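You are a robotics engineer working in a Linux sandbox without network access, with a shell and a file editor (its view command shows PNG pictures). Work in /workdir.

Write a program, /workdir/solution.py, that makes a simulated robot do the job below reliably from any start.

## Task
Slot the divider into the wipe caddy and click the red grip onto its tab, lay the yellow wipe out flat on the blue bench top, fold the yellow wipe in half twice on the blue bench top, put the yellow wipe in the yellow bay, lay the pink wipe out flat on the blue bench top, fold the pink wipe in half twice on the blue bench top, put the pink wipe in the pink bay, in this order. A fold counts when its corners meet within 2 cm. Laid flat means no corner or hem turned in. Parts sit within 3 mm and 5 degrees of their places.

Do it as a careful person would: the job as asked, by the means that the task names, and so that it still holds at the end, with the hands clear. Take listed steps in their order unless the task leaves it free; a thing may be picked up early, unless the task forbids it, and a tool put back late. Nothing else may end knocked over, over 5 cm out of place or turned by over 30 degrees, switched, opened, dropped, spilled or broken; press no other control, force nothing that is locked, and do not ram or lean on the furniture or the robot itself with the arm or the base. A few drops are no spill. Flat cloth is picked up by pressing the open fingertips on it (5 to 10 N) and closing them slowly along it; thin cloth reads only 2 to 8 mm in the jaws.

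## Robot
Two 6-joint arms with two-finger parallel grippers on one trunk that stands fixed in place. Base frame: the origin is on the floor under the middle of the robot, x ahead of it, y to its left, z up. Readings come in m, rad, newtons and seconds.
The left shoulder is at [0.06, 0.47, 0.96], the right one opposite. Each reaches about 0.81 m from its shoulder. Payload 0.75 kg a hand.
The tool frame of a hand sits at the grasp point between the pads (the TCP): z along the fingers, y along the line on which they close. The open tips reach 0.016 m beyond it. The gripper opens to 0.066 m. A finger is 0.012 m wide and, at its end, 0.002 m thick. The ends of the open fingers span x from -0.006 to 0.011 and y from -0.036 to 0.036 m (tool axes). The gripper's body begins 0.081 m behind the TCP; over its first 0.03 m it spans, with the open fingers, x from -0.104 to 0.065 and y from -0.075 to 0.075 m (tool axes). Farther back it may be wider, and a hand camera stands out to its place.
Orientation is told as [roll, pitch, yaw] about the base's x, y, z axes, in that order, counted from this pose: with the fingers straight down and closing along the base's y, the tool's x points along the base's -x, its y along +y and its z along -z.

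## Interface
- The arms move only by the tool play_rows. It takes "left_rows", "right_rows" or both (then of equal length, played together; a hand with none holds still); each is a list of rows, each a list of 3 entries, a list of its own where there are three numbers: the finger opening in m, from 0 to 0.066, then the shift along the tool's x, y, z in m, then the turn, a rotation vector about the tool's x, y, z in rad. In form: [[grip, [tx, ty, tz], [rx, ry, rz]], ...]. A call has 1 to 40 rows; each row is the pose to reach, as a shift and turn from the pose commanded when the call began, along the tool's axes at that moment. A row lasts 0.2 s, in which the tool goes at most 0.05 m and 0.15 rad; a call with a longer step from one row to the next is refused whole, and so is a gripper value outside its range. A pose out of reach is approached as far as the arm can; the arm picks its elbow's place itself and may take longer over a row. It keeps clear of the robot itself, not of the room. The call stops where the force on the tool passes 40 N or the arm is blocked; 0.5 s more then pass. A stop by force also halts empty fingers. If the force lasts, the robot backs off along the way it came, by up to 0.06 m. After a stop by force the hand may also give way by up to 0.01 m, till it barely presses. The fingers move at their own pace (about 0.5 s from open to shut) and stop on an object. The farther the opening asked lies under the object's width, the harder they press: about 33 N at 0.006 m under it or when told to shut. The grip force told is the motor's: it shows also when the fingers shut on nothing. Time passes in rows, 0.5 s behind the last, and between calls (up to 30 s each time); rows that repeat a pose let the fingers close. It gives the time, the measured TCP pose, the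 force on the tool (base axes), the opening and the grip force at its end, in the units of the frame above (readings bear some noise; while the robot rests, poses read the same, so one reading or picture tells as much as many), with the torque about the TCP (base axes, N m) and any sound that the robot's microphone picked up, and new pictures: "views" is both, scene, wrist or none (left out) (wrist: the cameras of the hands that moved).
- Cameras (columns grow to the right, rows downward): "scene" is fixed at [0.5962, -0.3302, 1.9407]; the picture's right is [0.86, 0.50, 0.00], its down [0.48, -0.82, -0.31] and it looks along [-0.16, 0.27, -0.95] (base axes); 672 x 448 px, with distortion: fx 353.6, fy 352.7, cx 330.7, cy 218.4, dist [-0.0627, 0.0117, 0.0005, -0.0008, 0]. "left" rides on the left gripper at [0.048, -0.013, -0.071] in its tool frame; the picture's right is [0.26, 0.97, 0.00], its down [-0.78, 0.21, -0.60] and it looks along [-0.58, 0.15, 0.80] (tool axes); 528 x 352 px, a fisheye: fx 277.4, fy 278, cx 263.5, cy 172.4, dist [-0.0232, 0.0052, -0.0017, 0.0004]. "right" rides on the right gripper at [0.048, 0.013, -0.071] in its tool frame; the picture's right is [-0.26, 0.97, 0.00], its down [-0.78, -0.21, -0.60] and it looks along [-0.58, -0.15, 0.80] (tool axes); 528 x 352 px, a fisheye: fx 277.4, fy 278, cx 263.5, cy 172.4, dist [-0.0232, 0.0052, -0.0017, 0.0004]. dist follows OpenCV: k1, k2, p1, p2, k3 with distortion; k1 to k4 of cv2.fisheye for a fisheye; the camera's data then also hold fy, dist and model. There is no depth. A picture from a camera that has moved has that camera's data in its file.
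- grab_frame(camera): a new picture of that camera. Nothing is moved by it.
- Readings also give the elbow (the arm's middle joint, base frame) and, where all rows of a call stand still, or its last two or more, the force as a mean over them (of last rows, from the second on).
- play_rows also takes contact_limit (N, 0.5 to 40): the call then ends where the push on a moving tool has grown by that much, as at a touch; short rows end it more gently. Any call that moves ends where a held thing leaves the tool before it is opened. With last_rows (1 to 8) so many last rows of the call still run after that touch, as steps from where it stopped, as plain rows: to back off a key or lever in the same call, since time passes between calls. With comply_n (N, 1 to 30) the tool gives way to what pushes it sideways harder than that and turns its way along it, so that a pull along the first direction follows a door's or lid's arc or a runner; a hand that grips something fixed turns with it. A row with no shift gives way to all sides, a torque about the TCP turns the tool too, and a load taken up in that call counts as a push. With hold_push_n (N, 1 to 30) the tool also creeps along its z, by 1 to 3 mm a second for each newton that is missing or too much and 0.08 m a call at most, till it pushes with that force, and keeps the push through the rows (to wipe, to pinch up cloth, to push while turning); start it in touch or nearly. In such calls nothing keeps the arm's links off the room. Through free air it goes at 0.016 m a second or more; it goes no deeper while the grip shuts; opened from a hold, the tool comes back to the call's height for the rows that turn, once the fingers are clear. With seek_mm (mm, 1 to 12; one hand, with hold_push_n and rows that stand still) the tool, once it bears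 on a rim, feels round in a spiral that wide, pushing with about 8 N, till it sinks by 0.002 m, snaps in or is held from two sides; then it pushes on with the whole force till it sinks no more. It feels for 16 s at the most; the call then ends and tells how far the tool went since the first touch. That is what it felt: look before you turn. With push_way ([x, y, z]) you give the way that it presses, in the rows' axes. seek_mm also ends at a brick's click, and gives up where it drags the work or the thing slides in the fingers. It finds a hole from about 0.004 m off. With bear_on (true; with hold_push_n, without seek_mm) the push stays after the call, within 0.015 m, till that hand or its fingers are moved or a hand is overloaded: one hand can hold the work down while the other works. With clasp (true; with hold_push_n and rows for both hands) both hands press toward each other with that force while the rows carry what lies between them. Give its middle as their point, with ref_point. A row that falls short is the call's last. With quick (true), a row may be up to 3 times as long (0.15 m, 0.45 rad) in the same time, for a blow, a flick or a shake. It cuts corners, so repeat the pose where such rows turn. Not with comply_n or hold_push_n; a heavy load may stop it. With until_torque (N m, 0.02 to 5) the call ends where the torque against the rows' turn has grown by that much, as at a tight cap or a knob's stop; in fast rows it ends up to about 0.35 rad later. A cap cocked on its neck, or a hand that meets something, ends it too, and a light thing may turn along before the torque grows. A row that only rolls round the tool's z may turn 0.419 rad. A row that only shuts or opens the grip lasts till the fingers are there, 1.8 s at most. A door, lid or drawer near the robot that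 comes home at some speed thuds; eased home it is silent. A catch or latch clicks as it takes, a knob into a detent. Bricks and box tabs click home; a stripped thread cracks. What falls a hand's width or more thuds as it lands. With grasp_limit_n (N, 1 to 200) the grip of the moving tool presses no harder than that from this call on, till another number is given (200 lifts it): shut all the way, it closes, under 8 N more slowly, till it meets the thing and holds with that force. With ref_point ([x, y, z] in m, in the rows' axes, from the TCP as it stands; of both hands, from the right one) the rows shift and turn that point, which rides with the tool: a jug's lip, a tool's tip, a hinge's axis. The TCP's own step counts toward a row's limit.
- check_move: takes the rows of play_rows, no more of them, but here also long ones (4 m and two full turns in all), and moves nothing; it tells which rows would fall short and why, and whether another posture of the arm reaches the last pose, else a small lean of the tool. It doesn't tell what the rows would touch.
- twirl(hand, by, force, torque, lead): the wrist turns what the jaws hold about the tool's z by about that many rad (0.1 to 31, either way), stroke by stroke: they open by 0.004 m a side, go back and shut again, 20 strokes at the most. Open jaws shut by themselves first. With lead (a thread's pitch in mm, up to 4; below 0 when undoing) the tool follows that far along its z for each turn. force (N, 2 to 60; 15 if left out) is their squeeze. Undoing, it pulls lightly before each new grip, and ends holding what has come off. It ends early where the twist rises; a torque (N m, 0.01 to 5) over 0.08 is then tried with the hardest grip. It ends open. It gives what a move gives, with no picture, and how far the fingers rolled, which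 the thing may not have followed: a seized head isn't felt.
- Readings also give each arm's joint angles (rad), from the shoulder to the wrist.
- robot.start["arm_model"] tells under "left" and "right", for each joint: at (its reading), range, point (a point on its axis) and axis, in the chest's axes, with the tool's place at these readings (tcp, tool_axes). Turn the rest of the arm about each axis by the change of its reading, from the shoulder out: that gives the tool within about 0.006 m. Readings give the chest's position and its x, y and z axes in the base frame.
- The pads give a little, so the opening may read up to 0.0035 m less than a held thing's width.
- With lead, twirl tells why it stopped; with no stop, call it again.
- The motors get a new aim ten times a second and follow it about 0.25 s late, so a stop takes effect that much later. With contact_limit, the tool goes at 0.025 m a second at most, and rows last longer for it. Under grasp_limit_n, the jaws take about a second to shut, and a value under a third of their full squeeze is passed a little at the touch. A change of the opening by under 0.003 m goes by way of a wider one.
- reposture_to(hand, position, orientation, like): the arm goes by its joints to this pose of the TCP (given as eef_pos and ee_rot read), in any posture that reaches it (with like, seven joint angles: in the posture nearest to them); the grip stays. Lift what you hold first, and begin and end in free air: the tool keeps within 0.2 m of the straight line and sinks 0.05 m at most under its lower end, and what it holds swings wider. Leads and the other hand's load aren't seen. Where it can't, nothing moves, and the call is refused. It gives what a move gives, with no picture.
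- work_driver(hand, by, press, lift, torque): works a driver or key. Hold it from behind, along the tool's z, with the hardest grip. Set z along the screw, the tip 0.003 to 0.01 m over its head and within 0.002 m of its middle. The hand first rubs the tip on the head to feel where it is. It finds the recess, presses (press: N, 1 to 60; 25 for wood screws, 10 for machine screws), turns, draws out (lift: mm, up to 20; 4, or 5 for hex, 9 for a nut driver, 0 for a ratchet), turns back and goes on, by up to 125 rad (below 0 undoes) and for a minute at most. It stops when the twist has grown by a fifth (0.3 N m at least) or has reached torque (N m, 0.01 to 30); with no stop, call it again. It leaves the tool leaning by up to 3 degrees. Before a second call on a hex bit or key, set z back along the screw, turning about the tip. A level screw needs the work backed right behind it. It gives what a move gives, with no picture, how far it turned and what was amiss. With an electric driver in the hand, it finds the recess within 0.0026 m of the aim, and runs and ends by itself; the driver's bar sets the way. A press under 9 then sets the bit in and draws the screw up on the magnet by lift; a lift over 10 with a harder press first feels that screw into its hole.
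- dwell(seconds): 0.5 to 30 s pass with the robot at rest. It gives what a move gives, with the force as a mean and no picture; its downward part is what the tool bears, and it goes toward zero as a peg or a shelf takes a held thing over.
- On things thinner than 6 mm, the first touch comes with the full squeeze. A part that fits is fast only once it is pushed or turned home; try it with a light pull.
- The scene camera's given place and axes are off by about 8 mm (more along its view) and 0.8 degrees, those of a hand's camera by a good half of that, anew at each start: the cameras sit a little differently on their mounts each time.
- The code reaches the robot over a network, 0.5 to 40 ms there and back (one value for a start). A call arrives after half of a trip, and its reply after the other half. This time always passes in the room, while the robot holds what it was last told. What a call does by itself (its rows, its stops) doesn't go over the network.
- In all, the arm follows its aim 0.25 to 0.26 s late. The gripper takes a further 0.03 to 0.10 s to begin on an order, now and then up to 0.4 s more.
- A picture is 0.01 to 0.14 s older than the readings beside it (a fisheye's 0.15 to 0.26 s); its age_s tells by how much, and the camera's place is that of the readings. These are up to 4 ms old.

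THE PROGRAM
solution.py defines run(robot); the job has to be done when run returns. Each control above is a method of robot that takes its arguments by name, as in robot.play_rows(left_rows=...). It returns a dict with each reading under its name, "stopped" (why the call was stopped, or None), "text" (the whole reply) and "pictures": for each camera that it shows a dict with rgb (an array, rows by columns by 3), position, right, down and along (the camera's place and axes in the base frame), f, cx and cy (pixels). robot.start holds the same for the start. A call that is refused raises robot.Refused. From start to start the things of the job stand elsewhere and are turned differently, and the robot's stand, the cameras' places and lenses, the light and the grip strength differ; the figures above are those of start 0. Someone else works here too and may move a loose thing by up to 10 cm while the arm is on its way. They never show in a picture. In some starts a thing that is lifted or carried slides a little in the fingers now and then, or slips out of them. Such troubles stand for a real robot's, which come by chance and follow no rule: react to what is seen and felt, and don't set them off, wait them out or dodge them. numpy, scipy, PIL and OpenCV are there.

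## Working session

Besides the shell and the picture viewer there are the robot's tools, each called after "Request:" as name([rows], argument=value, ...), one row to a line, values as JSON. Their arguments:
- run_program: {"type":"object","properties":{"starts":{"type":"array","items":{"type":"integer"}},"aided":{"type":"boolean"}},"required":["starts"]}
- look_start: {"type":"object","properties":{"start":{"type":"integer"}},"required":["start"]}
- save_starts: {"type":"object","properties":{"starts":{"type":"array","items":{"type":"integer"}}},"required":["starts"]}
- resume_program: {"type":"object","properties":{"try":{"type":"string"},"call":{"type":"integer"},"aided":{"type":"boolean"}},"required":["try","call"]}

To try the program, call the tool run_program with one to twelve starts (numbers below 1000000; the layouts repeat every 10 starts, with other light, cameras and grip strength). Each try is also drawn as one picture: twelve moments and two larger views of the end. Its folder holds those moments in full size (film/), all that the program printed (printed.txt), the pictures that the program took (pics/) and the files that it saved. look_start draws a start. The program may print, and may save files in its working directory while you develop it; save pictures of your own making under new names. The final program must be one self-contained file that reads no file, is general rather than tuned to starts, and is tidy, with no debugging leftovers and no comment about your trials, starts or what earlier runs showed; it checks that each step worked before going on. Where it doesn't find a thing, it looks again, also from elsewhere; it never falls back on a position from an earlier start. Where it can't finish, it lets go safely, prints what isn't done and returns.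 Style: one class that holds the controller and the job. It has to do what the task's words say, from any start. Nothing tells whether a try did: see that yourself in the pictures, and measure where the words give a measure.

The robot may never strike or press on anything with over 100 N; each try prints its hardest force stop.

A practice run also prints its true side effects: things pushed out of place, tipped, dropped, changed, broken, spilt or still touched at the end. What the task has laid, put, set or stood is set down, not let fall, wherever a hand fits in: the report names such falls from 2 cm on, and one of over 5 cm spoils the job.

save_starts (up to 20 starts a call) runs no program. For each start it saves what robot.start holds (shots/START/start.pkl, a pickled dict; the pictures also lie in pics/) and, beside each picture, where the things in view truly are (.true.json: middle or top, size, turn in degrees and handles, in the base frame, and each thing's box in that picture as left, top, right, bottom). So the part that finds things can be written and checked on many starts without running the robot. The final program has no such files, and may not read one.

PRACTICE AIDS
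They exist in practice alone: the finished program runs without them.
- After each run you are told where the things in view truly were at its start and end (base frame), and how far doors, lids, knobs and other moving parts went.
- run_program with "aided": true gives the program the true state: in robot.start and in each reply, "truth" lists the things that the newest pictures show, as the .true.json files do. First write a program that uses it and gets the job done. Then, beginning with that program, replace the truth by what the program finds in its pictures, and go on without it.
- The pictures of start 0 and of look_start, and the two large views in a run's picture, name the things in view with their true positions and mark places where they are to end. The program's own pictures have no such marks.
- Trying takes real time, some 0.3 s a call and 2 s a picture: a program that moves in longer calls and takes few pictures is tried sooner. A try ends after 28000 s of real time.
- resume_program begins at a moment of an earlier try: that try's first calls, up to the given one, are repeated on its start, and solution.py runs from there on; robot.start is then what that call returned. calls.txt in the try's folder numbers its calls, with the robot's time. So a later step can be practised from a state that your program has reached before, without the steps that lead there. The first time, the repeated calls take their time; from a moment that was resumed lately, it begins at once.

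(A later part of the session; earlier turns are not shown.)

```bash
cd /workdir; cat dev/parts.py dev/trays.py dev/cloth.py
```

```text
    # ------------------------------------------------------------ the divider and its grip

    def sight_part(self, boxes, pose, seat, spread):
        """The x, y and heading of a standing part, fitted in the right hand's picture; or None."""
        def pose_of(x):
            return placed(pose, [x[0], x[1], seat]), rot_z(pose[2] + x[2])

        self.anchor("right")
        view = self.look("right")
        x, share = fit_part(view, boxes, pose_of, np.array(spread), part_colours(view, boxes))
        log('sight_part', (1000 * x).round(1), 'share %.2f' % share, 'truth err', part_error(np.r_[pose_of(x)[0][:2], pose[2] + x[2]], boxes))  # dev
        return np.r_[pose_of(x)[0][:2], pose[2] + x[2]] if share > 0.35 else None

    def over(self, point, yaw, level):
        """The right hand's pose with the fingertips at a point, turned by yaw or half a turn more."""
        bearing = self.bearing("right", point)
        pose = self.stance("right", point, bearing + wrap(yaw - bearing, np.pi), level)
        if pose is None:
            raise RuntimeError("the right hand cannot reach")
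        return pose

    def take_part(self, boxes, pose, seat, height):
        """Looks at a part from two sides, grips it and lifts it. Gives its pose in the tool's axes, or None."""
        top = seat + boxes[-1, 0, 2] + boxes[-1, 1, 2] / 2
        self.swing({"right": self.over(at(pose, top + 0.085), pose[2] + np.pi / 2, False)}, grips={"right": OPEN})
        first = self.sight_part(boxes, pose, seat, [0.02, 0.02, 0.2])
        if first is None:
            return None
        self.swing({"right": self.over(at(first, top + 0.02), first[2], True)})
        pose = self.sight_part(boxes, first, seat, [0.0007, 0.005, 0.05])
        if pose is None or np.linalg.norm((pose - first)[:2]) > 0.005:
            self.shift("right", 0.06 * UP)
            return None
        position, axes = self.over(at(pose, seat + height), pose[2], True)
        position, width = position - FINGER_MIDDLE * axes[:, 0], boxes[0, 1, 1]
        self.glide({"right": [(position + 0.03 * UP, axes), (position, axes)]}, grips={"right": width + 0.02}, speed=0.06)
        self.set_grip({"right": 0.0}, rows=3, hold=1)
        position, axes = self.pose("right")
        along = axes.T @ way(pose[2]) * np.sign(axes[:, 1] @ way(pose[2] + np.pi / 2)) * [1, 0, 1]
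        held = (at(pose, seat) - position) @ axes * [1, 0, 1], np.column_stack([along, [0, 1, 0], np.cross(along, [0, 1, 0])])
        if self.grips_part(boxes):
            self.shift("right", (CADDY_RIM + 0.02 - seat) * UP, speed=0.08)
        log('taken', self.opening('right'))  # dev
        if self.grips_part(boxes):
            return held
        self.release_part(boxes)
        return None

    def grips_part(self, boxes):
        return -0.0033 < self.opening("right") - boxes[0, 1, 1] < 0.002

    def release_part(self, boxes):
        self.set_grip({"right": boxes[0, 1, 1] + 0.022})
        self.shift("right", 0.07 * UP)

    def bring(self, held, seat, height):
        """Takes a held part to a height over its seat in the caddy. Gives the tool's pose for the seat."""
        for _ in range(3):
            poses = [rot_z(self.caddy[2] + side * np.pi / 2) @ held[1].T for side in (1, -1)]
            poses = [(placed(self.caddy, seat) - axes @ held[0], axes) for axes in poses]
            poses = [pose for pose in poses if self.reaches("right", *pose, 0.006)]
            if not poses:
                raise RuntimeError("the caddy is out of reach")
            position, axes = poses[0]
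            self.move("right", at(self.target("right")[0], max(self.target("right")[0][2], position[2] + height)))
            self.swing({"right": (position + height * UP, axes)})
            self.anchor("right")
            seen = self.fit_caddy(self.look("right"), self.caddy)
            if seen is not None and apart(seen, self.caddy) < 0.007:
                break
            self.survey()
        return position, axes

    def work_in(self, pose, start, end, along, across):
        """Lowers what the right hand holds between two heights over its seat, rubbing it to and fro.

        Gives whether it has come down."""
        position, axes = pose
        self.move("right", position + start * UP, axes, speed=0.05)
        angles = np.arange(int(round((start - end) / 0.004)) * 4 + 1) * np.pi / 2
        sway = np.column_stack([across * np.sin(0.6 * angles), along * np.sin(angles), np.linspace(start, end, len(angles))])
        self.glide({"right": [(position + rot_z(self.caddy[2]) @ step, axes) for step in [*sway, end * UP]]}, speed=0.04, hold=1)
        log('worked', (self.pose("right")[0][2] - position[2] - end).round(4))  # dev
        return self.pose("right")[0][2] < position[2] + end + 0.004

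    def press_home(self, pose, force):
        """Presses what the right hand holds onto its seat. Gives how far above it the hand stays."""
        self.move("right", *pose, speed=0.04)
        self.play({"right": [self.goal["right"]] * 3}, pushes={"right": force * np.arange(1, 4) / 3}, hold=1)
        height = self.pose("right")[0][2] - pose[0][2]
        self.play({"right": [self.goal["right"]]})
        log('home', height)  # dev
        return height

    def slot_divider(self):
        """Takes the divider from its rest and works it down into the caddy's slots."""
        for _ in range(TRIES):
            pose = find_divider(self.survey(), self.bench, self.caddy)
            held = None if pose is None else self.take_part(DIVIDER, pose, REST_SEAT, 0.034)
            if held is not None:
                break
        else:
            raise RuntimeError("the divider could not be picked up")
        for attempt in range(TRIES):
            pose = self.bring(held, CADDY_FLOOR * UP, 0.06)
            show(self, DIVIDER, 'above')  # dev
            if not self.grips_part(DIVIDER):
                raise RuntimeError("the divider has slipped out of the fingers")
            if self.work_in(pose, 0.042, 0.022, 0.003 + 0.001 * attempt, 0.0015 * attempt) and self.press_home(pose, 6) < 0.009:
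                position, axes = self.pose("right")
                self.tab = (position + axes @ held[0] - at(self.caddy, 0)) @ rot_z(self.caddy[2])
                self.release_part(DIVIDER)
                return
        raise RuntimeError("the divider does not go into its slots")

    def click_grip(self):
        """Takes the red grip and presses it onto the divider's tab until it snaps."""
        for attempt in range(2 * TRIES):
            pose = find_grip(self.survey(), self.bench)
            held = None if pose is None else self.take_part(GRIP, pose, BENCH_Z, 0.006)
            for retry in range(0 if held is None else TRIES):
                pose = self.bring(held, at(self.tab, GRIP_SEAT), 0.035)
                show(self, GRIP, 'above')  # dev
                if not self.grips_part(GRIP):
                    break
                self.snapped = False
                if self.work_in(pose, 0.018, 0.006, 0.0015 + 0.001 * retry, 0.001 + 0.001 * retry):
                    self.press_home(pose, 12 + 6 * retry)
                if self.snapped:
                    self.release_part(GRIP)
                    return
            if self.grips_part(GRIP):
                break
        raise RuntimeError("the red grip has not clicked onto the tab")

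    # ------------------------------------------------------------ making room on the bench

    def intrusion(self, poses, margin):
        """How deep trays at these poses reach into the place for the wipe, widened by a margin."""
        points = tray_rims(poses)
        return np.minimum(np.minimum(self.site[0] + WIPE + margin - points[..., 0], points[..., 1] - self.wall),
                          self.site[1] + WIPE / 2 + margin - points[..., 1]).max(-1)

    def tray_grasps(self, shade, cloth):
        """The ways to take a tray by its rim, the best first: the hand, and its pose in the tray's own frame."""
        options, near_cloth = [], grown(cloth, 15)
        for hand, side, along, flip, lean in product(HANDS, range(4), np.linspace(-0.07, 0.07, 5), (0, np.pi), np.linspace(-0.75, 0.75, 7)):
            tip = rot_z(side * np.pi / 2) @ [along, TRAY_SIZE[1 - side % 2] / 2 - 0.002, BENCH_Z + 0.012]
            axes = attitude(side * np.pi / 2 + flip, lean)
            grasp = hand, tip - TIP * axes[:, 2], axes
            if map_at(near_cloth, placed(self.trays[shade], tip)) == 0 and self.tray_poses(shade, grasp, [self.trays[shade]]):
                options.append((abs(lean) + 3 * abs(along), grasp))
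        return [grasp for _, grasp in sorted(options, key=lambda option: option[0])]

    def tray_poses(self, shade, grasp, path):
        """The poses of a hand that leads a tray through a list of poses, or None where it cannot."""
        hand, position, axes = grasp
        poses = [(placed(pose, position), rot_z(pose[2]) @ axes) for pose in path]
        if all(self.reaches(hand, *pose) for pose in poses[::-1]) and all(self.clearance({hand: pose}, shade) > 0.01 for pose in poses) \
                and np.all(np.abs(np.diff([self.joints(hand, *pose)[5] for pose in poses])) < 1.0):
            return poses
        return None

    def tray_way(self, shade, goals):
        """The way to the first of some poses to which a tray can be slid: a hand, its poses and the goal; or None."""
        view, start = self.look("scene"), self.trays[shade]
        cloth = to_map(view, view.yellow | view.pink, TRAY_RIM)
        blocked = ~map_polygon(outline_of(self.bench + [OVERHANG / 2, 0, 0], np.add(BENCH_SIZE, [OVERHANG, 0])))
        for pose, size, _ in self.boxes(shade)[1:]:
            blocked |= map_polygon(outline_of(pose, np.add(size, 0.016)))
        for wipe in blobs(cloth, 800):
            if not (wipe & map_polygon(outline_of(start, TRAY_SIZE))).any():
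                blocked |= wipe

        def touches(poses):
            return np.sum(map_at(blocked, tray_rims(poses)) > 0.5, -1)

        grasps, steps = self.tray_grasps(shade, cloth), np.linspace(0, 1, 13)[:, None]
        goals = goals[touches(goals) <= touches(start)][:3000]
        while len(goals):
            paths = [start + np.minimum(steps * [1, 1, haste], 1) * (goals[0] - start) for haste in (1, 2, 4)]
            for path, grasp in product([path for path in paths if touches(path).max() <= touches(start)], grasps):
                poses = self.tray_poses(shade, grasp, path)
                if poses:
                    return grasp[0], poses, goals[0]
            goals = goals[np.abs(goals - goals[0]).max(1) > 0.015]
        return None

    def slide_tray(self, shade, goals):
        """Slides a tray by its rim to the first of some poses to which the way is free."""
        plan = self.tray_way(shade, goals)
        if plan is None:
            return
        hand, poses, goal = plan
        log('tray', shade, self.trays[shade], goal, hand, np.arccos(-poses[0][1][2, 2]).round(2))  # dev
        self.hover({hand: poses[0]}, 0.05)
        self.look(hand)  # dev
        self.move(hand, *poses[0], grip=0.04, speed=0.06)
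        self.set_grip({hand: 0.0}, rows=2, hold=1)
        log('rim', self.opening(hand), (1000 * (self.pose(hand)[0] - poses[0][0])).round(1)); self.look(hand)  # dev
        if self.holds(hand):
            self.glide({hand: poses[1:]}, speed=0.08, hold=1)
            self.trays[shade] = goal
        log('rim', self.opening(hand), (1000 * (self.pose(hand)[0] - poses[-1][0])).round(1)); self.look(hand)  # dev
        self.set_grip({hand: 0.03}, rows=2)
        self.move(hand, *self.leaning(hand, self.tip(hand) + 0.08 * UP, self.target(hand)[1]))
        self.see_trays()

    def see_trays(self):
        """Notes where the trays stand, keeping count of how they have been turned."""
        for shade, pose in find_trays(self.survey(), self.bench, self.caddy).items():
            last = self.trays.get(shade, pose)[2]
            self.trays[shade] = np.r_[pose[:2], last + wrap(pose[2] - last, np.pi)]
        log('trays', self.trays, {k: (v['centre'], v['yaw']) for k, v in SPY.truth.items() if 'tray' in k})  # dev

    def make_room(self):
        """Chooses the place for the wipe, beside the caddy, and slides aside any tray that stands in it."""
        self.see_trays()
        self.wall = outline_of(self.caddy, CADDY_SIZE)[:, 1].max()
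        near = max(outline_of(self.bench, BENCH_SIZE)[:, 0].min() + 0.025, 0.28)
        self.site = np.array([near, self.wall + WIPE / 2 + 0.06, BENCH_Z])
        for shade in list(self.trays) * 3:
            pose = self.trays[shade]
            if self.intrusion(pose, 0.03) > 0:
                self.homes.setdefault(shade, pose)
                square = wrap(self.bench[2] - pose[2], np.pi / 2)
                moves = np.array(list(product(np.arange(-0.1, 0.4, 0.005), np.arange(-0.05, 0.35, 0.01),
                                              (0.0, square, square - np.pi / 2, square + np.pi / 2))))
                reach, intrusion = tray_rims(pose + moves)[..., 0], self.intrusion(pose + moves, 0.05)
                beyond = reach.max(-1) - self.bench[0] - BENCH_SIZE[0] / 2
                # Where no single slide makes room, the first one turns the tray's narrow way toward the robot.
                cost = 30 * np.maximum(intrusion, 0) + 5 * np.maximum(beyond, 0) + np.linalg.norm(moves * [1, 1, 0.1], axis=1) \
                    + 100 * np.ptp(reach, axis=-1) * (intrusion > 0.02)
                self.slide_tray(shade, pose + moves[np.argsort(cost)])

    def put_trays_back(self):
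        """Slides the trays back to where they stood, in as many legs as it takes."""
        shares = np.array(sorted(product(np.linspace(1, 0, 5), repeat=2), key=lambda share: -sum(share))[:-1])[:, [0, 0, 1]]
        for shade, home in reversed(self.homes.items()):
            self.see_trays()
            for _ in range(TRIES):
                if apart(self.trays[shade], home) > 0.025:
                    self.slide_tray(shade, self.trays[shade] + shares * (home - self.trays[shade]))
            if apart(self.trays[shade], home) > 0.045:
                raise RuntimeError("the %s tray is not back in its place" % shade)

    # ------------------------------------------------------------ holding a wipe

    def wipe_mask(self, view, z=BENCH_Z + WIPE_THICKNESS):
        """Where the wipe covers the level map, or None."""
        label = placed(self.caddy, rectangle([LABEL_X[self.colour], 0, 0], *np.add(LABEL_SIZE, 0.03)))
        mask = to_map(view, getattr(view, self.colour), z) & map_polygon(outline_of(self.bench, np.add(BENCH_SIZE, 0.1)))
        found = [blob for blob in blobs(shrunk(grown(mask, 1), 1), 800) if np.sum(blob & ~map_polygon(label)) > 400]
        return ndimage.binary_fill_holes(found[0]) if found else None

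    def wipe_shape(self):
        """The four-sided figure that the wipe makes on the bench, seen with both arms away; or None."""
        self.park()
        mask = self.wipe_mask(self.look("scene"))
        quad = None if mask is None else quad_of(mask)
        report(self, quad)  # dev
        return quad

    def holds(self, *hands):
        return all(self.grip[hand] == 0 and self.opening(hand) > 0.001 for hand in hands)

    def sight_corner(self, hand, corner, ahead, aside):
        """Where a hand's camera sees the corner that is expected at a point.

        The wipe ends there toward the two directions ahead and aside."""
        def border(start, along, across, offsets):
            steps = np.arange(-0.04, 0.04, 0.0005)
            pixels = project(view, start + offsets[:, None, None] * across + steps[:, None] * along)
            cloth, bare = (sample(mask, pixels) > 0.5 for mask in (getattr(view, self.colour), view.blue))
            ends = cloth[:, :-7] & ~cloth[:, 1:-6] & bare[:, 7:]
            found = [steps[np.flatnonzero(line)[-1]] for line in ends if line.any()]
            return np.median(found) if len(found) > 2 else None

        view, corner = self.look(hand), at(corner, BENCH_Z + WIPE_THICKNESS)
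        beyond = border(corner, ahead, aside, np.arange(-0.045, -0.014, 0.003))
        if beyond is None:
            raise RuntimeError("the wipe's corner is not where it was")
        beside = border(corner + beyond * ahead, aside, ahead, np.arange(-0.026, -0.007, 0.002))
        seen = corner + beyond * ahead + (beside or 0.0) * aside
        log('corner', hand, round(1000 * beyond), beside and round(1000 * beside), 'truth', nearest(self, seen))  # dev
        return seen

    def pinch_pose(self, hand, point, out, yaw, style, lean=0.0):
        """The pose with one fingertip on the wipe, inset from a point of its border, and one on the bench; or None."""
        inset, gap, step = style
        middle = at(point, BENCH_Z + step / 2 - 0.0006) + (gap - inset) / 2 * way(out)
        pose = self.stance(hand, middle, yaw, True, lean, turn(step / (inset + gap) * way(out + np.pi / 2)))
        return pose and (pose[0] - pose[1] @ PAD_MIDDLE * [1, 1, 0], pose[1])

    def hover(self, poses, height=0.045, grip=OPEN):
        """Brings the hands over their poses, ready to look."""
        if any(pose is None for pose in poses.values()):
            raise RuntimeError("the wipe is out of reach")
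        self.swing({hand: (position + height * UP, axes) for hand, (position, axes) in poses.items()},
                   grips=dict.fromkeys(poses, grip), floor=GRIP_TOP + 0.04)
        for hand in poses:
            self.anchor(hand)

    def pinch(self, poses, width, outs=None, push=PINCH_PUSH):
        """Presses the open fingertips on the wipe, closes them slowly and lifts a little.

        With outs, only the finger that stands toward that heading moves."""
        if any(pose is None for pose in poses.values()):
            raise RuntimeError("the wipe is out of reach")
        self.glide({hand: [(position + 0.03 * UP, axes), (position, axes)] for hand, (position, axes) in poses.items()},
                   grips=dict.fromkeys(poses, width), pushes=dict.fromkeys(poses, 2.0), speed=0.06, hold=1)
        high = {hand: self.pose(hand)[0][2] - poses[hand][0][2] for hand in poses}
        log('down', {h: ((1000 * (self.pose(h)[0] - poses[h][0])).round(1).tolist(), np.arccos(-poses[h][1][2, 2]).round(2)) for h in poses})  # dev
        if max(high.values()) > 0.016:
            raise RuntimeError("the fingers have met something")
        pushes = {hand: push - high[hand] / np.sum(self.levers(hand, self.goal[hand]) ** 2 / STIFFNESS) for hand in poses}
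        self.play({hand: [self.goal[hand]] for hand in poses}, pushes=pushes, hold=1)
        steps = np.linspace(0, 1, round(width / 0.006) + 1)[1:]
        slides = {hand: width / 2 * way(outs[hand]) if outs else 0.0 for hand in poses}
        while len(steps):
            stopped = self.play({hand: [self.joints(hand, position - t * slides[hand], axes) for t in steps]
                                 for hand, (position, axes) in poses.items()},
                                grips=dict.fromkeys(poses, width * (1 - steps)), pushes=pushes, hold=1)
            steps = steps[1:][width * (1 - steps[1:]) < max(map(self.opening, poses))] if stopped else []
        self.glide({hand: [(position - 1.2 * slides[hand] + 0.015 * UP, axes)] for hand, (position, axes) in poses.items()},
                   speed=0.06, hold=1)
        log('pinched', [self.opening(h) for h in poses])  # dev
        self.check_hold(*poses)

    def check_hold(self, *hands):
        if not self.holds(*hands):
            raise RuntimeError("the wipe is not in the fingers")

    def leaning(self, hand, tip, axes):
        """The pose with the fingertips at a point, leaning from these axes no more than the arm's reach needs."""
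        for lean in np.arange(0, 1.0, 0.02):
            leant = turn(lean * way(self.bearing(hand, tip) - np.pi / 2)) @ axes
            if self.reaches(hand, tip - TIP * leant[:, 2], leant, 0.01):
                return tip - TIP * leant[:, 2], leant
        raise RuntimeError("the %s hand cannot reach" % hand)

    def lead(self, routes, axes, speed=0.1, **options):
        """Takes the wipe through equally long lists of points for the fingertips, each tool with its axes."""
        if self.glide({hand: [self.leaning(hand, tip, axes[hand]) for tip in route] for hand, route in routes.items()},
                      speed=speed, **options):
            raise RuntimeError("the move was stopped")
        self.check_hold(*routes)

    def let_go(self, outs, width=0.04, stroke=0.024):
        """Opens the fingers away from what they hold and lifts them so that it tips over toward these headings."""
        tips, axes = {hand: self.tip(hand) for hand in outs}, {hand: self.target(hand)[1] for hand in outs}
        steps = np.linspace(0, 1, 4)[1:]
        self.play({hand: [self.joints(hand, *self.leaning(hand, tips[hand] + t * width / 2 * way(outs[hand]), axes[hand]))
                          for t in steps] for hand in outs}, grips=dict.fromkeys(outs, 0.003 + width * steps), hold=1)
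        self.glide({hand: [self.leaning(hand, tips[hand] + (width / 2 + ahead) * way(outs[hand]) + up * UP, axes[hand])
                           for ahead, up in ((0.004, 0.008), (stroke, 0.012), (stroke, 0.09))] for hand in outs}, speed=0.06)

    def rise(self, *hands, by=0.0):
        self.glide({hand: [self.leaning(hand, self.tip(hand) + by + 0.07 * UP, self.target(hand)[1])] for hand in hands}, speed=0.1)

    def put_down(self):
        """Lowers the wipe onto the free part of the bench, if a hand still has it, and takes both hands away."""
        for hand in sorted(HANDS, key=self.holds):
            self.release(hand)

    def release(self, hand):
        tip = self.tip(hand)
        if self.holds(hand) and not self.holds(OTHER[hand]) and tip[2] > BENCH_Z + 0.045:
            far, near = (self.site + [x, 0.05 * SIDE[hand], 0] for x in (0.23, 0.03))
            with suppress(RuntimeError):
                self.carry({hand: [np.r_[at(point, z), self.bearing(hand, far)] for point, z in (
                    (tip, max(tip[2], BENCH_Z + 0.3)), (far, BENCH_Z + 0.34), (near, BENCH_Z + 0.03))]})
        self.set_grip({hand: max(0.03, self.grip[hand])}, rows=2)
        self.move(hand, *self.leaning(hand, at(self.tip(hand), max(self.tip(hand)[2] + 0.03, GRIP_TOP + 0.04)), self.target(hand)[1]))
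        self.park([hand])
```

```bash
cd /workdir; cat dev/spread.py dev/fold.py dev/job.py
```

```text
    # ------------------------------------------------------------ spreading a wipe

    def grab(self, inset, away=None):
        """Pinches the wipe where it reaches farthest from a point, or from its middle. Gives the hand that has it."""
        mask = self.wipe_mask(self.survey(), BENCH_Z + 0.008)
        if mask is None:
            raise RuntimeError("the %s wipe was not found" % self.colour)
        points = map_points(np.argwhere(mask), BENCH_Z + 0.002)
        room = cv2.distanceTransform(np.uint8(mask), cv2.DIST_L2, 5)[mask] * CELL
        away = points.mean(0) if away is None else at(away, points[0, 2])
        points = points[np.argsort(-np.linalg.norm(points - away, axis=1) - 4 * np.minimum(room, inset))]
        rims = [outline(outline_of(pose, size), 0.005)[0] for pose, size, _ in self.boxes()[1:]]
        rims = KDTree(np.vstack(rims + [placed(self.caddy, np.outer(np.linspace(-0.1, 0.1, 41), [0, 1, 0]))])[:, :2])
        for hand in HANDS:
            spots = points[(points[:, 1] > self.wall) | (hand == "right")]
            while len(spots):
                for skew in (0.0, 0.4, -0.4, 0.8, -0.8):
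                    bearing = self.bearing(hand, spots[0])
                    yaw = bearing + wrap(heading(spots[0] - away) + skew - bearing, np.pi)
                    fingers = spots[0] + np.outer([-0.028, 0, 0.028], way(yaw + np.pi / 2))
                    pose = rims.query(fingers[:, :2])[0].min() > 0.019 and self.stance(hand, spots[0], yaw, True)
                    if pose:
                        log('grab', hand, (1000 * spots[0]).round(), skew, np.arccos(-pose[1][2, 2]).round(2), nearest(self, spots[0]))  # dev
                        self.hover({hand: pose}, 0.08)
                        self.look(hand)  # dev
                        self.pinch({hand: pose}, 0.05)
                        return hand
                spots = spots[np.linalg.norm(spots - spots[0], axis=1) > 0.006]
        raise RuntimeError("the %s wipe is out of reach" % self.colour)

    def catch_poses(self, corners):
        """For each hand the best pose to pinch its corner, with the heading of the finger that moves; or None.

        A corner is given by its point and the heading in which it points."""
        poses, outs = {hand: self.target(hand) for hand in HANDS}, {}
        for hand, (corner, out) in corners.items():
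            options = []
            for skew, side in product(np.linspace(-0.9, 0.9, 13), (-1, 1)):
                yaw = out + skew + side * np.pi / 2
                border = corner + 0.014 * (np.sqrt(0.5) / np.cos(np.pi / 4 - abs(skew)) * way(out + skew) - way(out))
                pose = self.pinch_pose(hand, border, out + skew, yaw, HEM)
                if pose is not None:
                    room = min(self.clearance({**poses, hand: (pose[0] + lift * UP, pose[1])}) for lift in (0, 0.05))
                    cost = abs(wrap(yaw - self.bearing(hand, corner))) + 6 * abs(skew) + 80 * max(0.04 - room, 0)
                    options += [(cost, pose, out + skew)] * int(room > 0.005)
            if not options:
                return None
            _, poses[hand], outs[hand] = min(options, key=lambda option: option[0])
        return {hand: poses[hand] for hand in corners}, outs

    def sight_tip(self, hand, corner, out):
        """Where a hand's camera sees the tip that is expected at a point and points toward out."""
        view = self.look(hand)
        points = map_points(np.argwhere(to_map(view, getattr(view, self.colour), BENCH_Z + WIPE_THICKNESS)))
        points = points[np.linalg.norm(points - at(corner, BENCH_Z), axis=1) < 0.03]
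        ahead = (points - corner) @ way(out)
        if len(points) < 15 or ahead.max() > 0.026:
            raise RuntimeError("the wipe's corner is not where it was")
        seen = points[ahead > ahead.max() - 0.003].mean(0) + 0.002 * way(out)
        log('catch', hand, 'scene->wrist', (1000 * (seen - corner)[:2]).round(0), 'out %.2f' % out, 'truth', nearest(self, seen))  # dev
        return seen, out

    def catch(self, corners):
        """Pinches a corner with each of the hands. Gives the headings of the fingers that moved."""
        def plan(corners):
            found = self.catch_poses(corners)
            if found is None:
                raise RuntimeError("the wipe's corner is out of reach")
            return found

        self.hover(plan(corners)[0])
        poses, outs = plan({hand: self.sight_tip(hand, *corner) for hand, corner in corners.items()})
        self.pinch(poses, HEM[0] + HEM[1], outs)
        return outs

    def catch_tip(self, hand, held):
        """Pinches the tip of the wipe's outline that lies farthest from the held points."""
        def distance(tip):
            return min(np.linalg.norm((tip.point - point)[:2]) for point in held)

        mask = self.wipe_mask(self.look("scene"))
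        tips = [] if mask is None else [tip for tip in tips_of(mask) if distance(tip) > 0.1]
        for tip in sorted(tips, key=lambda tip: 0.03 * abs(tip.angle - np.pi / 2) - distance(tip)):
            if self.catch_poses({hand: (tip.point, tip.out)}):
                return self.catch({hand: (tip.point, tip.out)})
        raise RuntimeError("no corner of the wipe shows")

    def hang_length(self):
        """Lifts the wipe with the left hand. Gives how far it hangs down, as the right hand's camera sees it."""
        top = at(self.site + [0.05, 0.14, 0], BENCH_Z + 0.47)
        self.carry({"left": [np.r_[at(self.tip("left"), BENCH_Z + 0.15), self.yaw("left")],
                             np.r_[at((self.tip("left") + top) / 2, top[2] - 0.07), self.yaw("left")],
                             np.r_[top, self.bearing("left", top)]]}, speed=0.2)
        self.check_hold("left")
        axes = attitude(self.bearing("right", top), 1.1)
        self.swing({"right": (top - 0.26 * UP + axes @ [0.05, 0, -0.24], axes)}, grips={"right": OPEN}, hold=2)
        view = self.look("right")
        self.park(["right"])
        found = blobs(getattr(view, self.colour), 1500)
        if not found:
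            raise RuntimeError("the wipe does not hang from the hand")
        seen = rays(view, np.argwhere(found[0])[:, ::-1])
        ahead = unit((top - view.place) * [1, 1, 0])
        lowest = view.place[2] + np.percentile(seen[:, 2] / (seen @ ahead), 0.05) * ((top - view.place) @ ahead)
        log('length %.3f' % (top[2] - lowest), rel(self, 'left', truth(self)))  # dev
        return np.clip(top[2] - lowest, 0.15, 1.42 * WIPE)

    def trail_by_one(self, length, drop):
        """Draws what hangs from the left hand out across the bench, so that its lowest corner trails."""
        route = [np.r_[self.site + [0.09, along - 0.11, length + rise], -np.pi / 2]
                 for along, rise in ((-0.02, 0.04), (0, 0.015), (0.12, -0.03), (0.09 + drop, -drop))]
        self.carry({"left": route[:1]}, lean=0.6, hold=3)
        self.carry({"left": route[1:]}, lean=0.6, speed=0.12)
        self.check_hold("left")

    def pair_marks(self, middle, span):
        """The fingertips and yaws of the two hands when they stand side by side."""
        return {hand: np.r_[middle + [0, SIDE[hand] * span / 2, 0], self.yaw(hand)] for hand in HANDS}

    def stretch(self, span, outs=None):
        """Lifts the wipe with both hands, turns it across the bench and pulls from a span until it is taut. Gives the span.

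        With outs, the headings in which two corners of one edge point, the hands turn so that neither is twisted."""
        tips = {hand: self.tip(hand) for hand in HANDS}
        line, centre = tips["left"] - tips["right"], (tips["left"] + tips["right"]) / 2
        top, spin = self.site + [0.13, 0, 0.32], wrap(np.pi / 2 - heading(line))
        routes = {}
        for hand, side in SIDE.items():
            bearing = self.bearing(hand, top)
            first = wrap(self.yaw(hand) - bearing)
            if outs:
                out = outs[hand] + spin
                last = np.clip(first + spin + wrap(side * np.pi * (0.75 if np.cos(out) < 0 else -0.25) - out), -2.2, 2.2)
            else:
                last = -bearing
            routes[hand] = [np.r_[at(centre + t * (top - centre), centre[2] + np.sqrt(t) * (top - centre)[2])
                                  + side * span / 2 * way(heading(line) + t * spin), bearing + first + t * (last - first)]
                            for t in np.linspace(0, 1, 7)[1:]]
        self.carry(routes, lean=0.2)
        while True:
            span += 0.012
            self.carry({hand: [mark] for hand, mark in self.pair_marks(top, span).items()}, lean=0.2)
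            self.check_hold(*HANDS)
            left, right = (position + TIP * axes[:, 2] for position, axes in map(self.pose, HANDS))
            reached = np.linalg.norm(left - right)
            if reached < span - 0.011 or span > 1.45 * WIPE:
                log('span %.3f reached %.4f' % (span, reached), [self.opening(h) for h in HANDS], 'yaws', [round(self.yaw(h), 2) for h in HANDS], (1000 * (truth(self, 'scene') - top)).round().astype(int).tolist())  # dev
                return reached

    def trail_by_both(self, span, longest, shortest, rest):
        """Lays out what hangs between the hands by drawing it toward the robot; they end at the height rest."""
        start = shortest + 0.05 + 2 * (longest - shortest)
        while any(self.stance(hand, mark[:3], mark[3]) is None
                  for hand, mark in self.pair_marks(self.site + [0.035 + start, 0, longest + 0.03], span).items()):
            start -= 0.01
            if start < 0.2:
                raise RuntimeError("the hands cannot reach")
        run = [(start + 0.01, longest + 0.03), (start, longest), (min(shortest - 0.01, start - 0.04), shortest - 0.025),
               (0.04, max(rest, 0.045)), (0.008, max(rest, 0.03)), (0.0, rest)]
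        marks = [self.pair_marks(self.site + [0.018 + out, 0, height], span) for out, height in run]
        self.carry({hand: [marks[0][hand]] for hand in HANDS}, hold=4)
        log('lay from %.2f' % start, (1000 * (truth(self, 'scene') - (self.tip('left') + self.tip('right')) / 2)).round().astype(int).tolist())  # dev
        self.carry({hand: [mark[hand] for mark in marks[1:]] for hand in HANDS}, speed=0.11, hold=1)
        self.check_hold(*HANDS)

    def find_edge(self, inset):
        """From any heap, gets the two ends of one of the wipe's edges into the hands. Gives their span.

        The lowest point of a hanging wipe is a corner. Held by two opposite corners, it lies down as a triangle."""
        away = None
        for attempt in range(TRIES):
            if self.grab(inset, away) == "right":
                self.release("right")
                continue
            length = self.hang_length()
            if length > 0.3 - 0.03 * attempt:
                break
            self.trail_by_one(length, length - 0.04)
            away = self.tip("left")
            self.release("left")
        else:
            raise RuntimeError("the wipe does not hang out")
        self.trail_by_one(length, min(length - 0.07, 0.22))
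        self.catch_tip("right", [self.tip("left")])
        span = self.stretch(max(length - 0.08, 0.19))
        for _ in range(2):
            self.trail_by_both(span - 0.012, 0.26, 0.19, 0.06)
            held = [self.tip(hand) for hand in HANDS]
            self.set_grip({"left": 0.035}, rows=2)
            self.shift("left", 0.06 * UP)
            self.park(["left"])
            span = self.stretch(0.21, {"right": -np.pi / 2, **self.catch_tip("left", held)})
            if span < 0.3:
                break
        return span

    def sound_edges(self, quad):
        """The hems in a wipe's outline, each as a corner for either hand. Those that hung free when it was laid come first."""
        edges = sorted(edges_of(quad.mask), key=lambda edge: edge.flaw - 0.02 * np.cos(edge.facing)) if quad else []
        log('edges', [(round(wrap(e.facing), 1), round(e.flaw, 3)) for e in edges])  # dev
        return [{hand: (tip.point, tip.out) for hand, tip in zip(("right", "left"), edge.ends[::1 if np.cos(edge.facing) > 0.3 else -1])}
                for edge in edges]

    def take_edge(self, quad):
        """Takes the two corners of the soundest hem that the hands can reach. Gives their span, or None if there is none."""
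        edges = self.sound_edges(quad)
        if edges and not self.catch_poses(edges[0]) and edges[0]["right"][0][0] > self.site[0] + 0.8 * WIPE:
            middle = quad.corners.mean(0)[1]
            self.slide({hand: [self.stance(hand, np.array([NEAREST + x, middle + 0.095 * SIDE[hand], BENCH_Z + 0.001]), 0.0)
                               for x in (0.075, 0.015)] for hand in HANDS}, 0.0)
            edges = self.sound_edges(self.wipe_shape())
        for corners in filter(self.catch_poses, edges):
            span = np.linalg.norm(corners["left"][0] - corners["right"][0])
            return self.stretch(min(span - 0.04, 0.23), self.catch(corners))
        return None

    def lies_flat(self, quad):
        """Whether the wipe is a full square, with no corner or hem turned in, where both hands can fold it."""
        return quad is not None and np.abs(quad.sides - WIPE).max() < 0.015 and quad.gaps.max() < 0.0105 \
            and quad.bends.max() < 0.007 and np.abs(quad.corners[[0, 3], 0] - self.site[0] - 0.015).max() < 0.035 \
            and abs(quad.corners[:, 1].mean() - self.site[1]) < 0.03

    def lay_out(self, quad):
        """Hangs the wipe from the two ends of one edge and lays it out on the bench."""
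        self.relaid += 1
        span = self.take_edge(quad) if self.relaid % 4 else None
        log('RELAY' if span else 'SCRATCH')  # dev
        self.trail_by_both((span or self.find_edge(0.015 + 0.005 * ((self.relaid - 1) % 3))) - 0.005, 0.29, 0.275, 0.005)
        self.let_go({hand: SIDE[hand] * 0.75 * np.pi for hand in HANDS}, 0.02, 0.018)

    # ------------------------------------------------------------ folding and stowing a wipe

    def fold_over(self, quad):
        """Lays the near edge of the flat wipe on the far one, a hand beside each corner."""
        near, aside = {"right": 0, "left": 3}, 0.03
        across = unit(quad.corners[3] - quad.corners[0])
        back = heading(across) + np.pi / 2

        def pinch_at(hand, corner):
            return self.pinch_pose(hand, corner - SIDE[hand] * aside * across, back, back - SIDE[hand] * np.pi / 2, HEM, 0.1)

        self.hover({hand: pinch_at(hand, quad.corners[near[hand]]) for hand in HANDS})
        poses = {hand: pinch_at(hand, self.sight_corner(hand, quad.corners[near[hand]], way(back), SIDE[hand] * across))
                 for hand in HANDS}
        self.pinch(poses, HEM[0] + HEM[1], dict.fromkeys(HANDS, back))
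        axes = {hand: poses[hand][1] for hand in HANDS}
        retreat = min(self.tip(hand)[0] for hand in HANDS) - NEAREST
        tops = {hand: at(self.tip(hand), BENCH_Z + 0.13) + retreat * way(back) for hand in HANDS}
        self.lead({hand: [tops[hand]] for hand in HANDS}, axes, hold=2)
        goals = {hand: tops[hand] - 0.205 * way(back) + SIDE[hand] * aside * across for hand in HANDS}
        for marks in FIRST_FOLD:
            goals = {hand: self.sight_corner(hand, goals[hand], -way(back), SIDE[hand] * across) for hand in HANDS}
            along = unit(goals["left"] - goals["right"])
            ahead = np.cross(along, UP)
            self.lead({hand: [at(goals[hand], BENCH_Z + z) - SIDE[hand] * (aside - 0.0015) * along - short * ahead
                              for short, z in marks] for hand in HANDS},
                      {hand: rot_z(heading(along) - heading(across)) @ axes[hand] for hand in HANDS}, speed=0.08, hold=2)
        log('laid', [rel(self, h, truth(self, h))  for h in HANDS], [(1000 * (self.pose(h)[0] - self.target(h)[0])).round() for h in HANDS])  # dev
        self.let_go(dict.fromkeys(HANDS, heading(ahead)))
        for hand in HANDS: self.anchor(hand); self.look(hand)  # dev

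    def slide(self, routes, width):
        """Sets the fingertips down on the folded wipe and slides it over the bench, through lists of poses."""
        self.hover({hand: route[0] for hand, route in routes.items()}, grip=width)
        for part, push in ((slice(1), 2.0), (slice(1), SLIDE_PUSH), (slice(1, None), SLIDE_PUSH)):
            if self.glide({hand: route[part] for hand, route in routes.items()}, speed=0.07, pushes=dict.fromkeys(routes, push), hold=1):
                raise RuntimeError("the move was stopped")
        log('slid', {h: (1000 * (self.pose(h)[0] - routes[h][-1][0])).round(1) for h in routes})  # dev
        self.rise(*routes)

    def turn_strip(self, strip):
        """Turns the wipe that is folded once so that it runs away from the robot, its hems toward the caddy."""
        centre = at(strip.corners.mean(0), BENCH_Z + 0.002)
        length = heading(strip.corners[2:].mean(0) - strip.corners[:2].mean(0))
        goal = np.array([self.site[0] + 0.01 + WIPE / 2, np.clip(0, self.wall + 0.14, self.wall + 0.18), centre[2]])
        routes = {hand: [] for hand in HANDS}
        for t, hand in product(np.linspace(0, 1, 9), HANDS):
            angle = (1 - t) * length
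            middle = between([centre, [goal[0], self.wall + 0.18, goal[2]], goal], np.interp(t, [0, 0.4, 0.6, 1], [0, 1, 1, 2]))
            routes[hand].append(self.stance(hand, middle + SIDE[hand] * 0.1 * way(angle), angle - SIDE[hand] * np.pi / 2, least=0.2))
        log('room', [self.clearance({h: routes[h][k] for h in HANDS}).round(3) for k in range(9)])  # dev
        self.slide(routes, 0.0)

    def squeeze_pose(self, hand, corner, out):
        """The pose with a fingertip on the bench on either side of a corner that points toward out; or None."""
        pose = self.stance(hand, at(corner, BENCH_Z) - SQUEEZE_DEPTH * way(out), out + np.pi, True)
        return pose and (pose[0] - FINGER_MIDDLE * pose[1][:, 0], pose[1])

    def fold_again(self, strip):
        """Lays the near end of the strip on the far one.

        The left hand pinches it beside the first fold. The right one squeezes the two loose corners from
        their sides, which alone catches the lower one too. They stay curled back until they are let go."""
        near = {"right": 0, "left": 3}
        across = unit(strip.corners[3] - strip.corners[0])
        ahead = np.cross(across, UP)
        back, out = heading(-ahead), heading(-ahead - across)

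        def pinch_at(hand, corner):
            if hand == "right":
                return self.squeeze_pose(hand, corner, out)
            return self.pinch_pose(hand, corner - 0.02 * across, back, back - np.pi / 2, SPINE, 0.45)

        self.hover({hand: pinch_at(hand, strip.corners[near[hand]]) for hand in HANDS}, 0.035)
        poses = {hand: pinch_at(hand, self.sight_corner(hand, strip.corners[near[hand]], -ahead, SIDE[hand] * across))
                 for hand in HANDS}
        log('room', self.clearance(poses))  # dev
        self.pinch({"right": poses["right"]}, SQUEEZE_WIDTH, push=SQUEEZE_PUSH)
        self.pinch({"left": poses["left"]}, SPINE[0] + SPINE[1], {"left": back})
        log('held', rel(self, 'right', truth(self, 'right')))  # dev
        starts = {hand: at(self.tip(hand), BENCH_Z) + (self.tip("right") - self.tip(hand)) @ ahead * ahead for hand in HANDS}
        length = 0.215
        for short, lead, z, share in SECOND_FOLD:
            self.lead({hand: [starts[hand] + (length - short + lead * (hand == "left")) * ahead + z * UP] for hand in HANDS},
                      {"left": poses["left"][1], "right": attitude(out + np.pi - share * np.pi / 2)}, speed=0.08, hold=2)
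            log('at', self.opening('right'), rel(self, 'right', truth(self, 'right')), 'room %.3f' % self.clearance({h: self.target(h) for h in HANDS}))  # dev
            if short == length:
                length = (self.sight_corner("left", starts["left"] + length * ahead, ahead, across) - starts["left"]) @ ahead
        self.set_grip(dict.fromkeys(HANDS, 0.03), rows=3, hold=2)
        self.rise(*HANDS, by=0.02 * ahead)
        self.facing = back
        for hand in HANDS: self.anchor(hand); self.look(hand)  # dev

    def stow_plan(self):
        """Where the pack is to lie before it is drawn into its bay, and the heading in which its fold is to face."""
        for skew in np.arange(0, 0.65, 0.1):
            out = self.caddy[2] - np.pi / 2 + skew
            fold = placed(self.caddy, [BAY_X[self.colour] - 0.1 * skew, CADDY_SIZE[1] / 2 + 0.05 + 0.05 * skew, BENCH_Z])
            pose = self.pinch_pose("right", fold, out, out + np.pi / 2, SPINE)
            if pose is not None and pose[1][2, 2] < -0.74:
                break
        return fold - WIPE / 4 * way(out), out

    def slide_pack(self, start, goal, spin):
        """Slides and turns the pack with the open fingers of the hand that reaches it best."""
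        options, shares = [], np.linspace(0, 1, 9)
        for hand, lead in product(HANDS, (0.0, 0.3, -0.3)):
            yaws = self.bearing(hand, goal) + (shares - 0.5) * spin + lead
            route = [self.stance(hand, at(spot, BENCH_Z + 0.006), yaw, True) for spot, yaw in zip(between([start, goal], shares), yaws)]
            if all(pose is not None and self.clearance({hand: pose}) > 0.01 for pose in route):
                options.append((max(axes[2, 2] for _, axes in route), hand, route))
        if not options:
            raise RuntimeError("the wipe is out of reach")
        _, hand, route = min(options, key=lambda option: option[0])
        self.park([OTHER[hand]])
        self.slide({hand: route}, OPEN)

    def turn_pack(self, pack):
        """Slides the wipe that is folded twice up to its bay, the second fold first."""
        centre, out = at(pack.corners.mean(0), BENCH_Z), side_facing(pack, self.facing)[1]
        goal, facing = self.stow_plan()
        turned = at([min(goal[0], centre[0]), max(goal[1], self.wall + 0.125)], BENCH_Z)
        self.slide_pack(centre, turned, wrap(facing - out))
        self.facing = facing
        if np.linalg.norm(goal - turned) > 0.01:
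            self.slide_pack(turned, goal, 0.0)

    def lies_ready(self, pack):
        goal, facing = self.stow_plan()
        return measures(pack, WIPE / 2, WIPE / 2) and np.linalg.norm((pack.corners.mean(0) - goal)[:2]) < 0.025 \
            and abs(wrap(side_facing(pack, self.facing)[1] - facing)) < 0.25

    def stow(self, pack):
        """Pinches the pack by its fold, draws it over the caddy's rim and lays it in its bay."""
        fold, out = side_facing(pack, self.facing)
        route = [placed(self.caddy, [BAY_X[self.colour], y, BENCH_Z + z]) for y, z in OVER_RIM]
        pose = self.pinch_pose("right", fold, out, out + np.pi / 2, SPINE)
        self.hover({"right": pose})
        self.pinch({"right": pose}, SPINE[0] + SPINE[1], {"right": out})
        self.lead({"right": [at(self.tip("right"), BENCH_Z + 0.05)]}, {"right": pose[1]}, speed=0.08)
        self.lead({"right": route}, {"right": attitude(self.caddy[2])}, speed=0.08, hold=1)
        log('in bay', pairs(truth(self, 'right')))  # dev
        self.let_go({"right": self.caddy[2] - np.pi / 2}, 0.02, 0.004)
        self.anchor('right'); self.look('right')  # dev

    # ------------------------------------------------------------ the job

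    def lies_in_bay(self, pack):
        bay = np.r_[placed(self.caddy, [BAY_X[self.colour], 0, 0])[:2], self.caddy[2]]
        return measures(pack, WIPE / 2, WIPE / 2) and outside(bay, BAY_SIZE, pack.corners).max() == 0

    def put_away(self):
        """Lays the wipe out, folds it twice and stows it, looking at it after each step.

        A step that has changed nothing is repeated. Where the wipe has come out wrong, it is laid out anew."""
        steps = [(self.lay_out, self.lies_flat),
                 (self.fold_over, lambda strip: measures(strip, WIPE / 2, WIPE)),
                 (self.turn_strip, lambda strip: measures(strip, WIPE, WIPE / 2)),
                 (self.fold_again, lambda pack: measures(pack, WIPE / 2, WIPE / 2)),
                 (self.turn_pack, self.lies_ready),
                 (self.stow, self.lies_in_bay)]
        done, quad, self.relaid = 0, self.wipe_shape(), 0
        for _ in range(ROUNDS):
            step, has_worked = steps[done]
            log('STEP', self.colour, step.__name__)  # dev
            try:
                step(quad)
            except RuntimeError as trouble:
                log('TROUBLE', trouble)  # dev
                self.put_down()
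            quad = self.wipe_shape()
            if has_worked(quad):
                done += 1
            elif done and not steps[done - 1][1](quad):
                done = self.relaid = 0
            if done == len(steps):
                return
        raise RuntimeError("the %s wipe does not lie folded in its bay" % self.colour)
```

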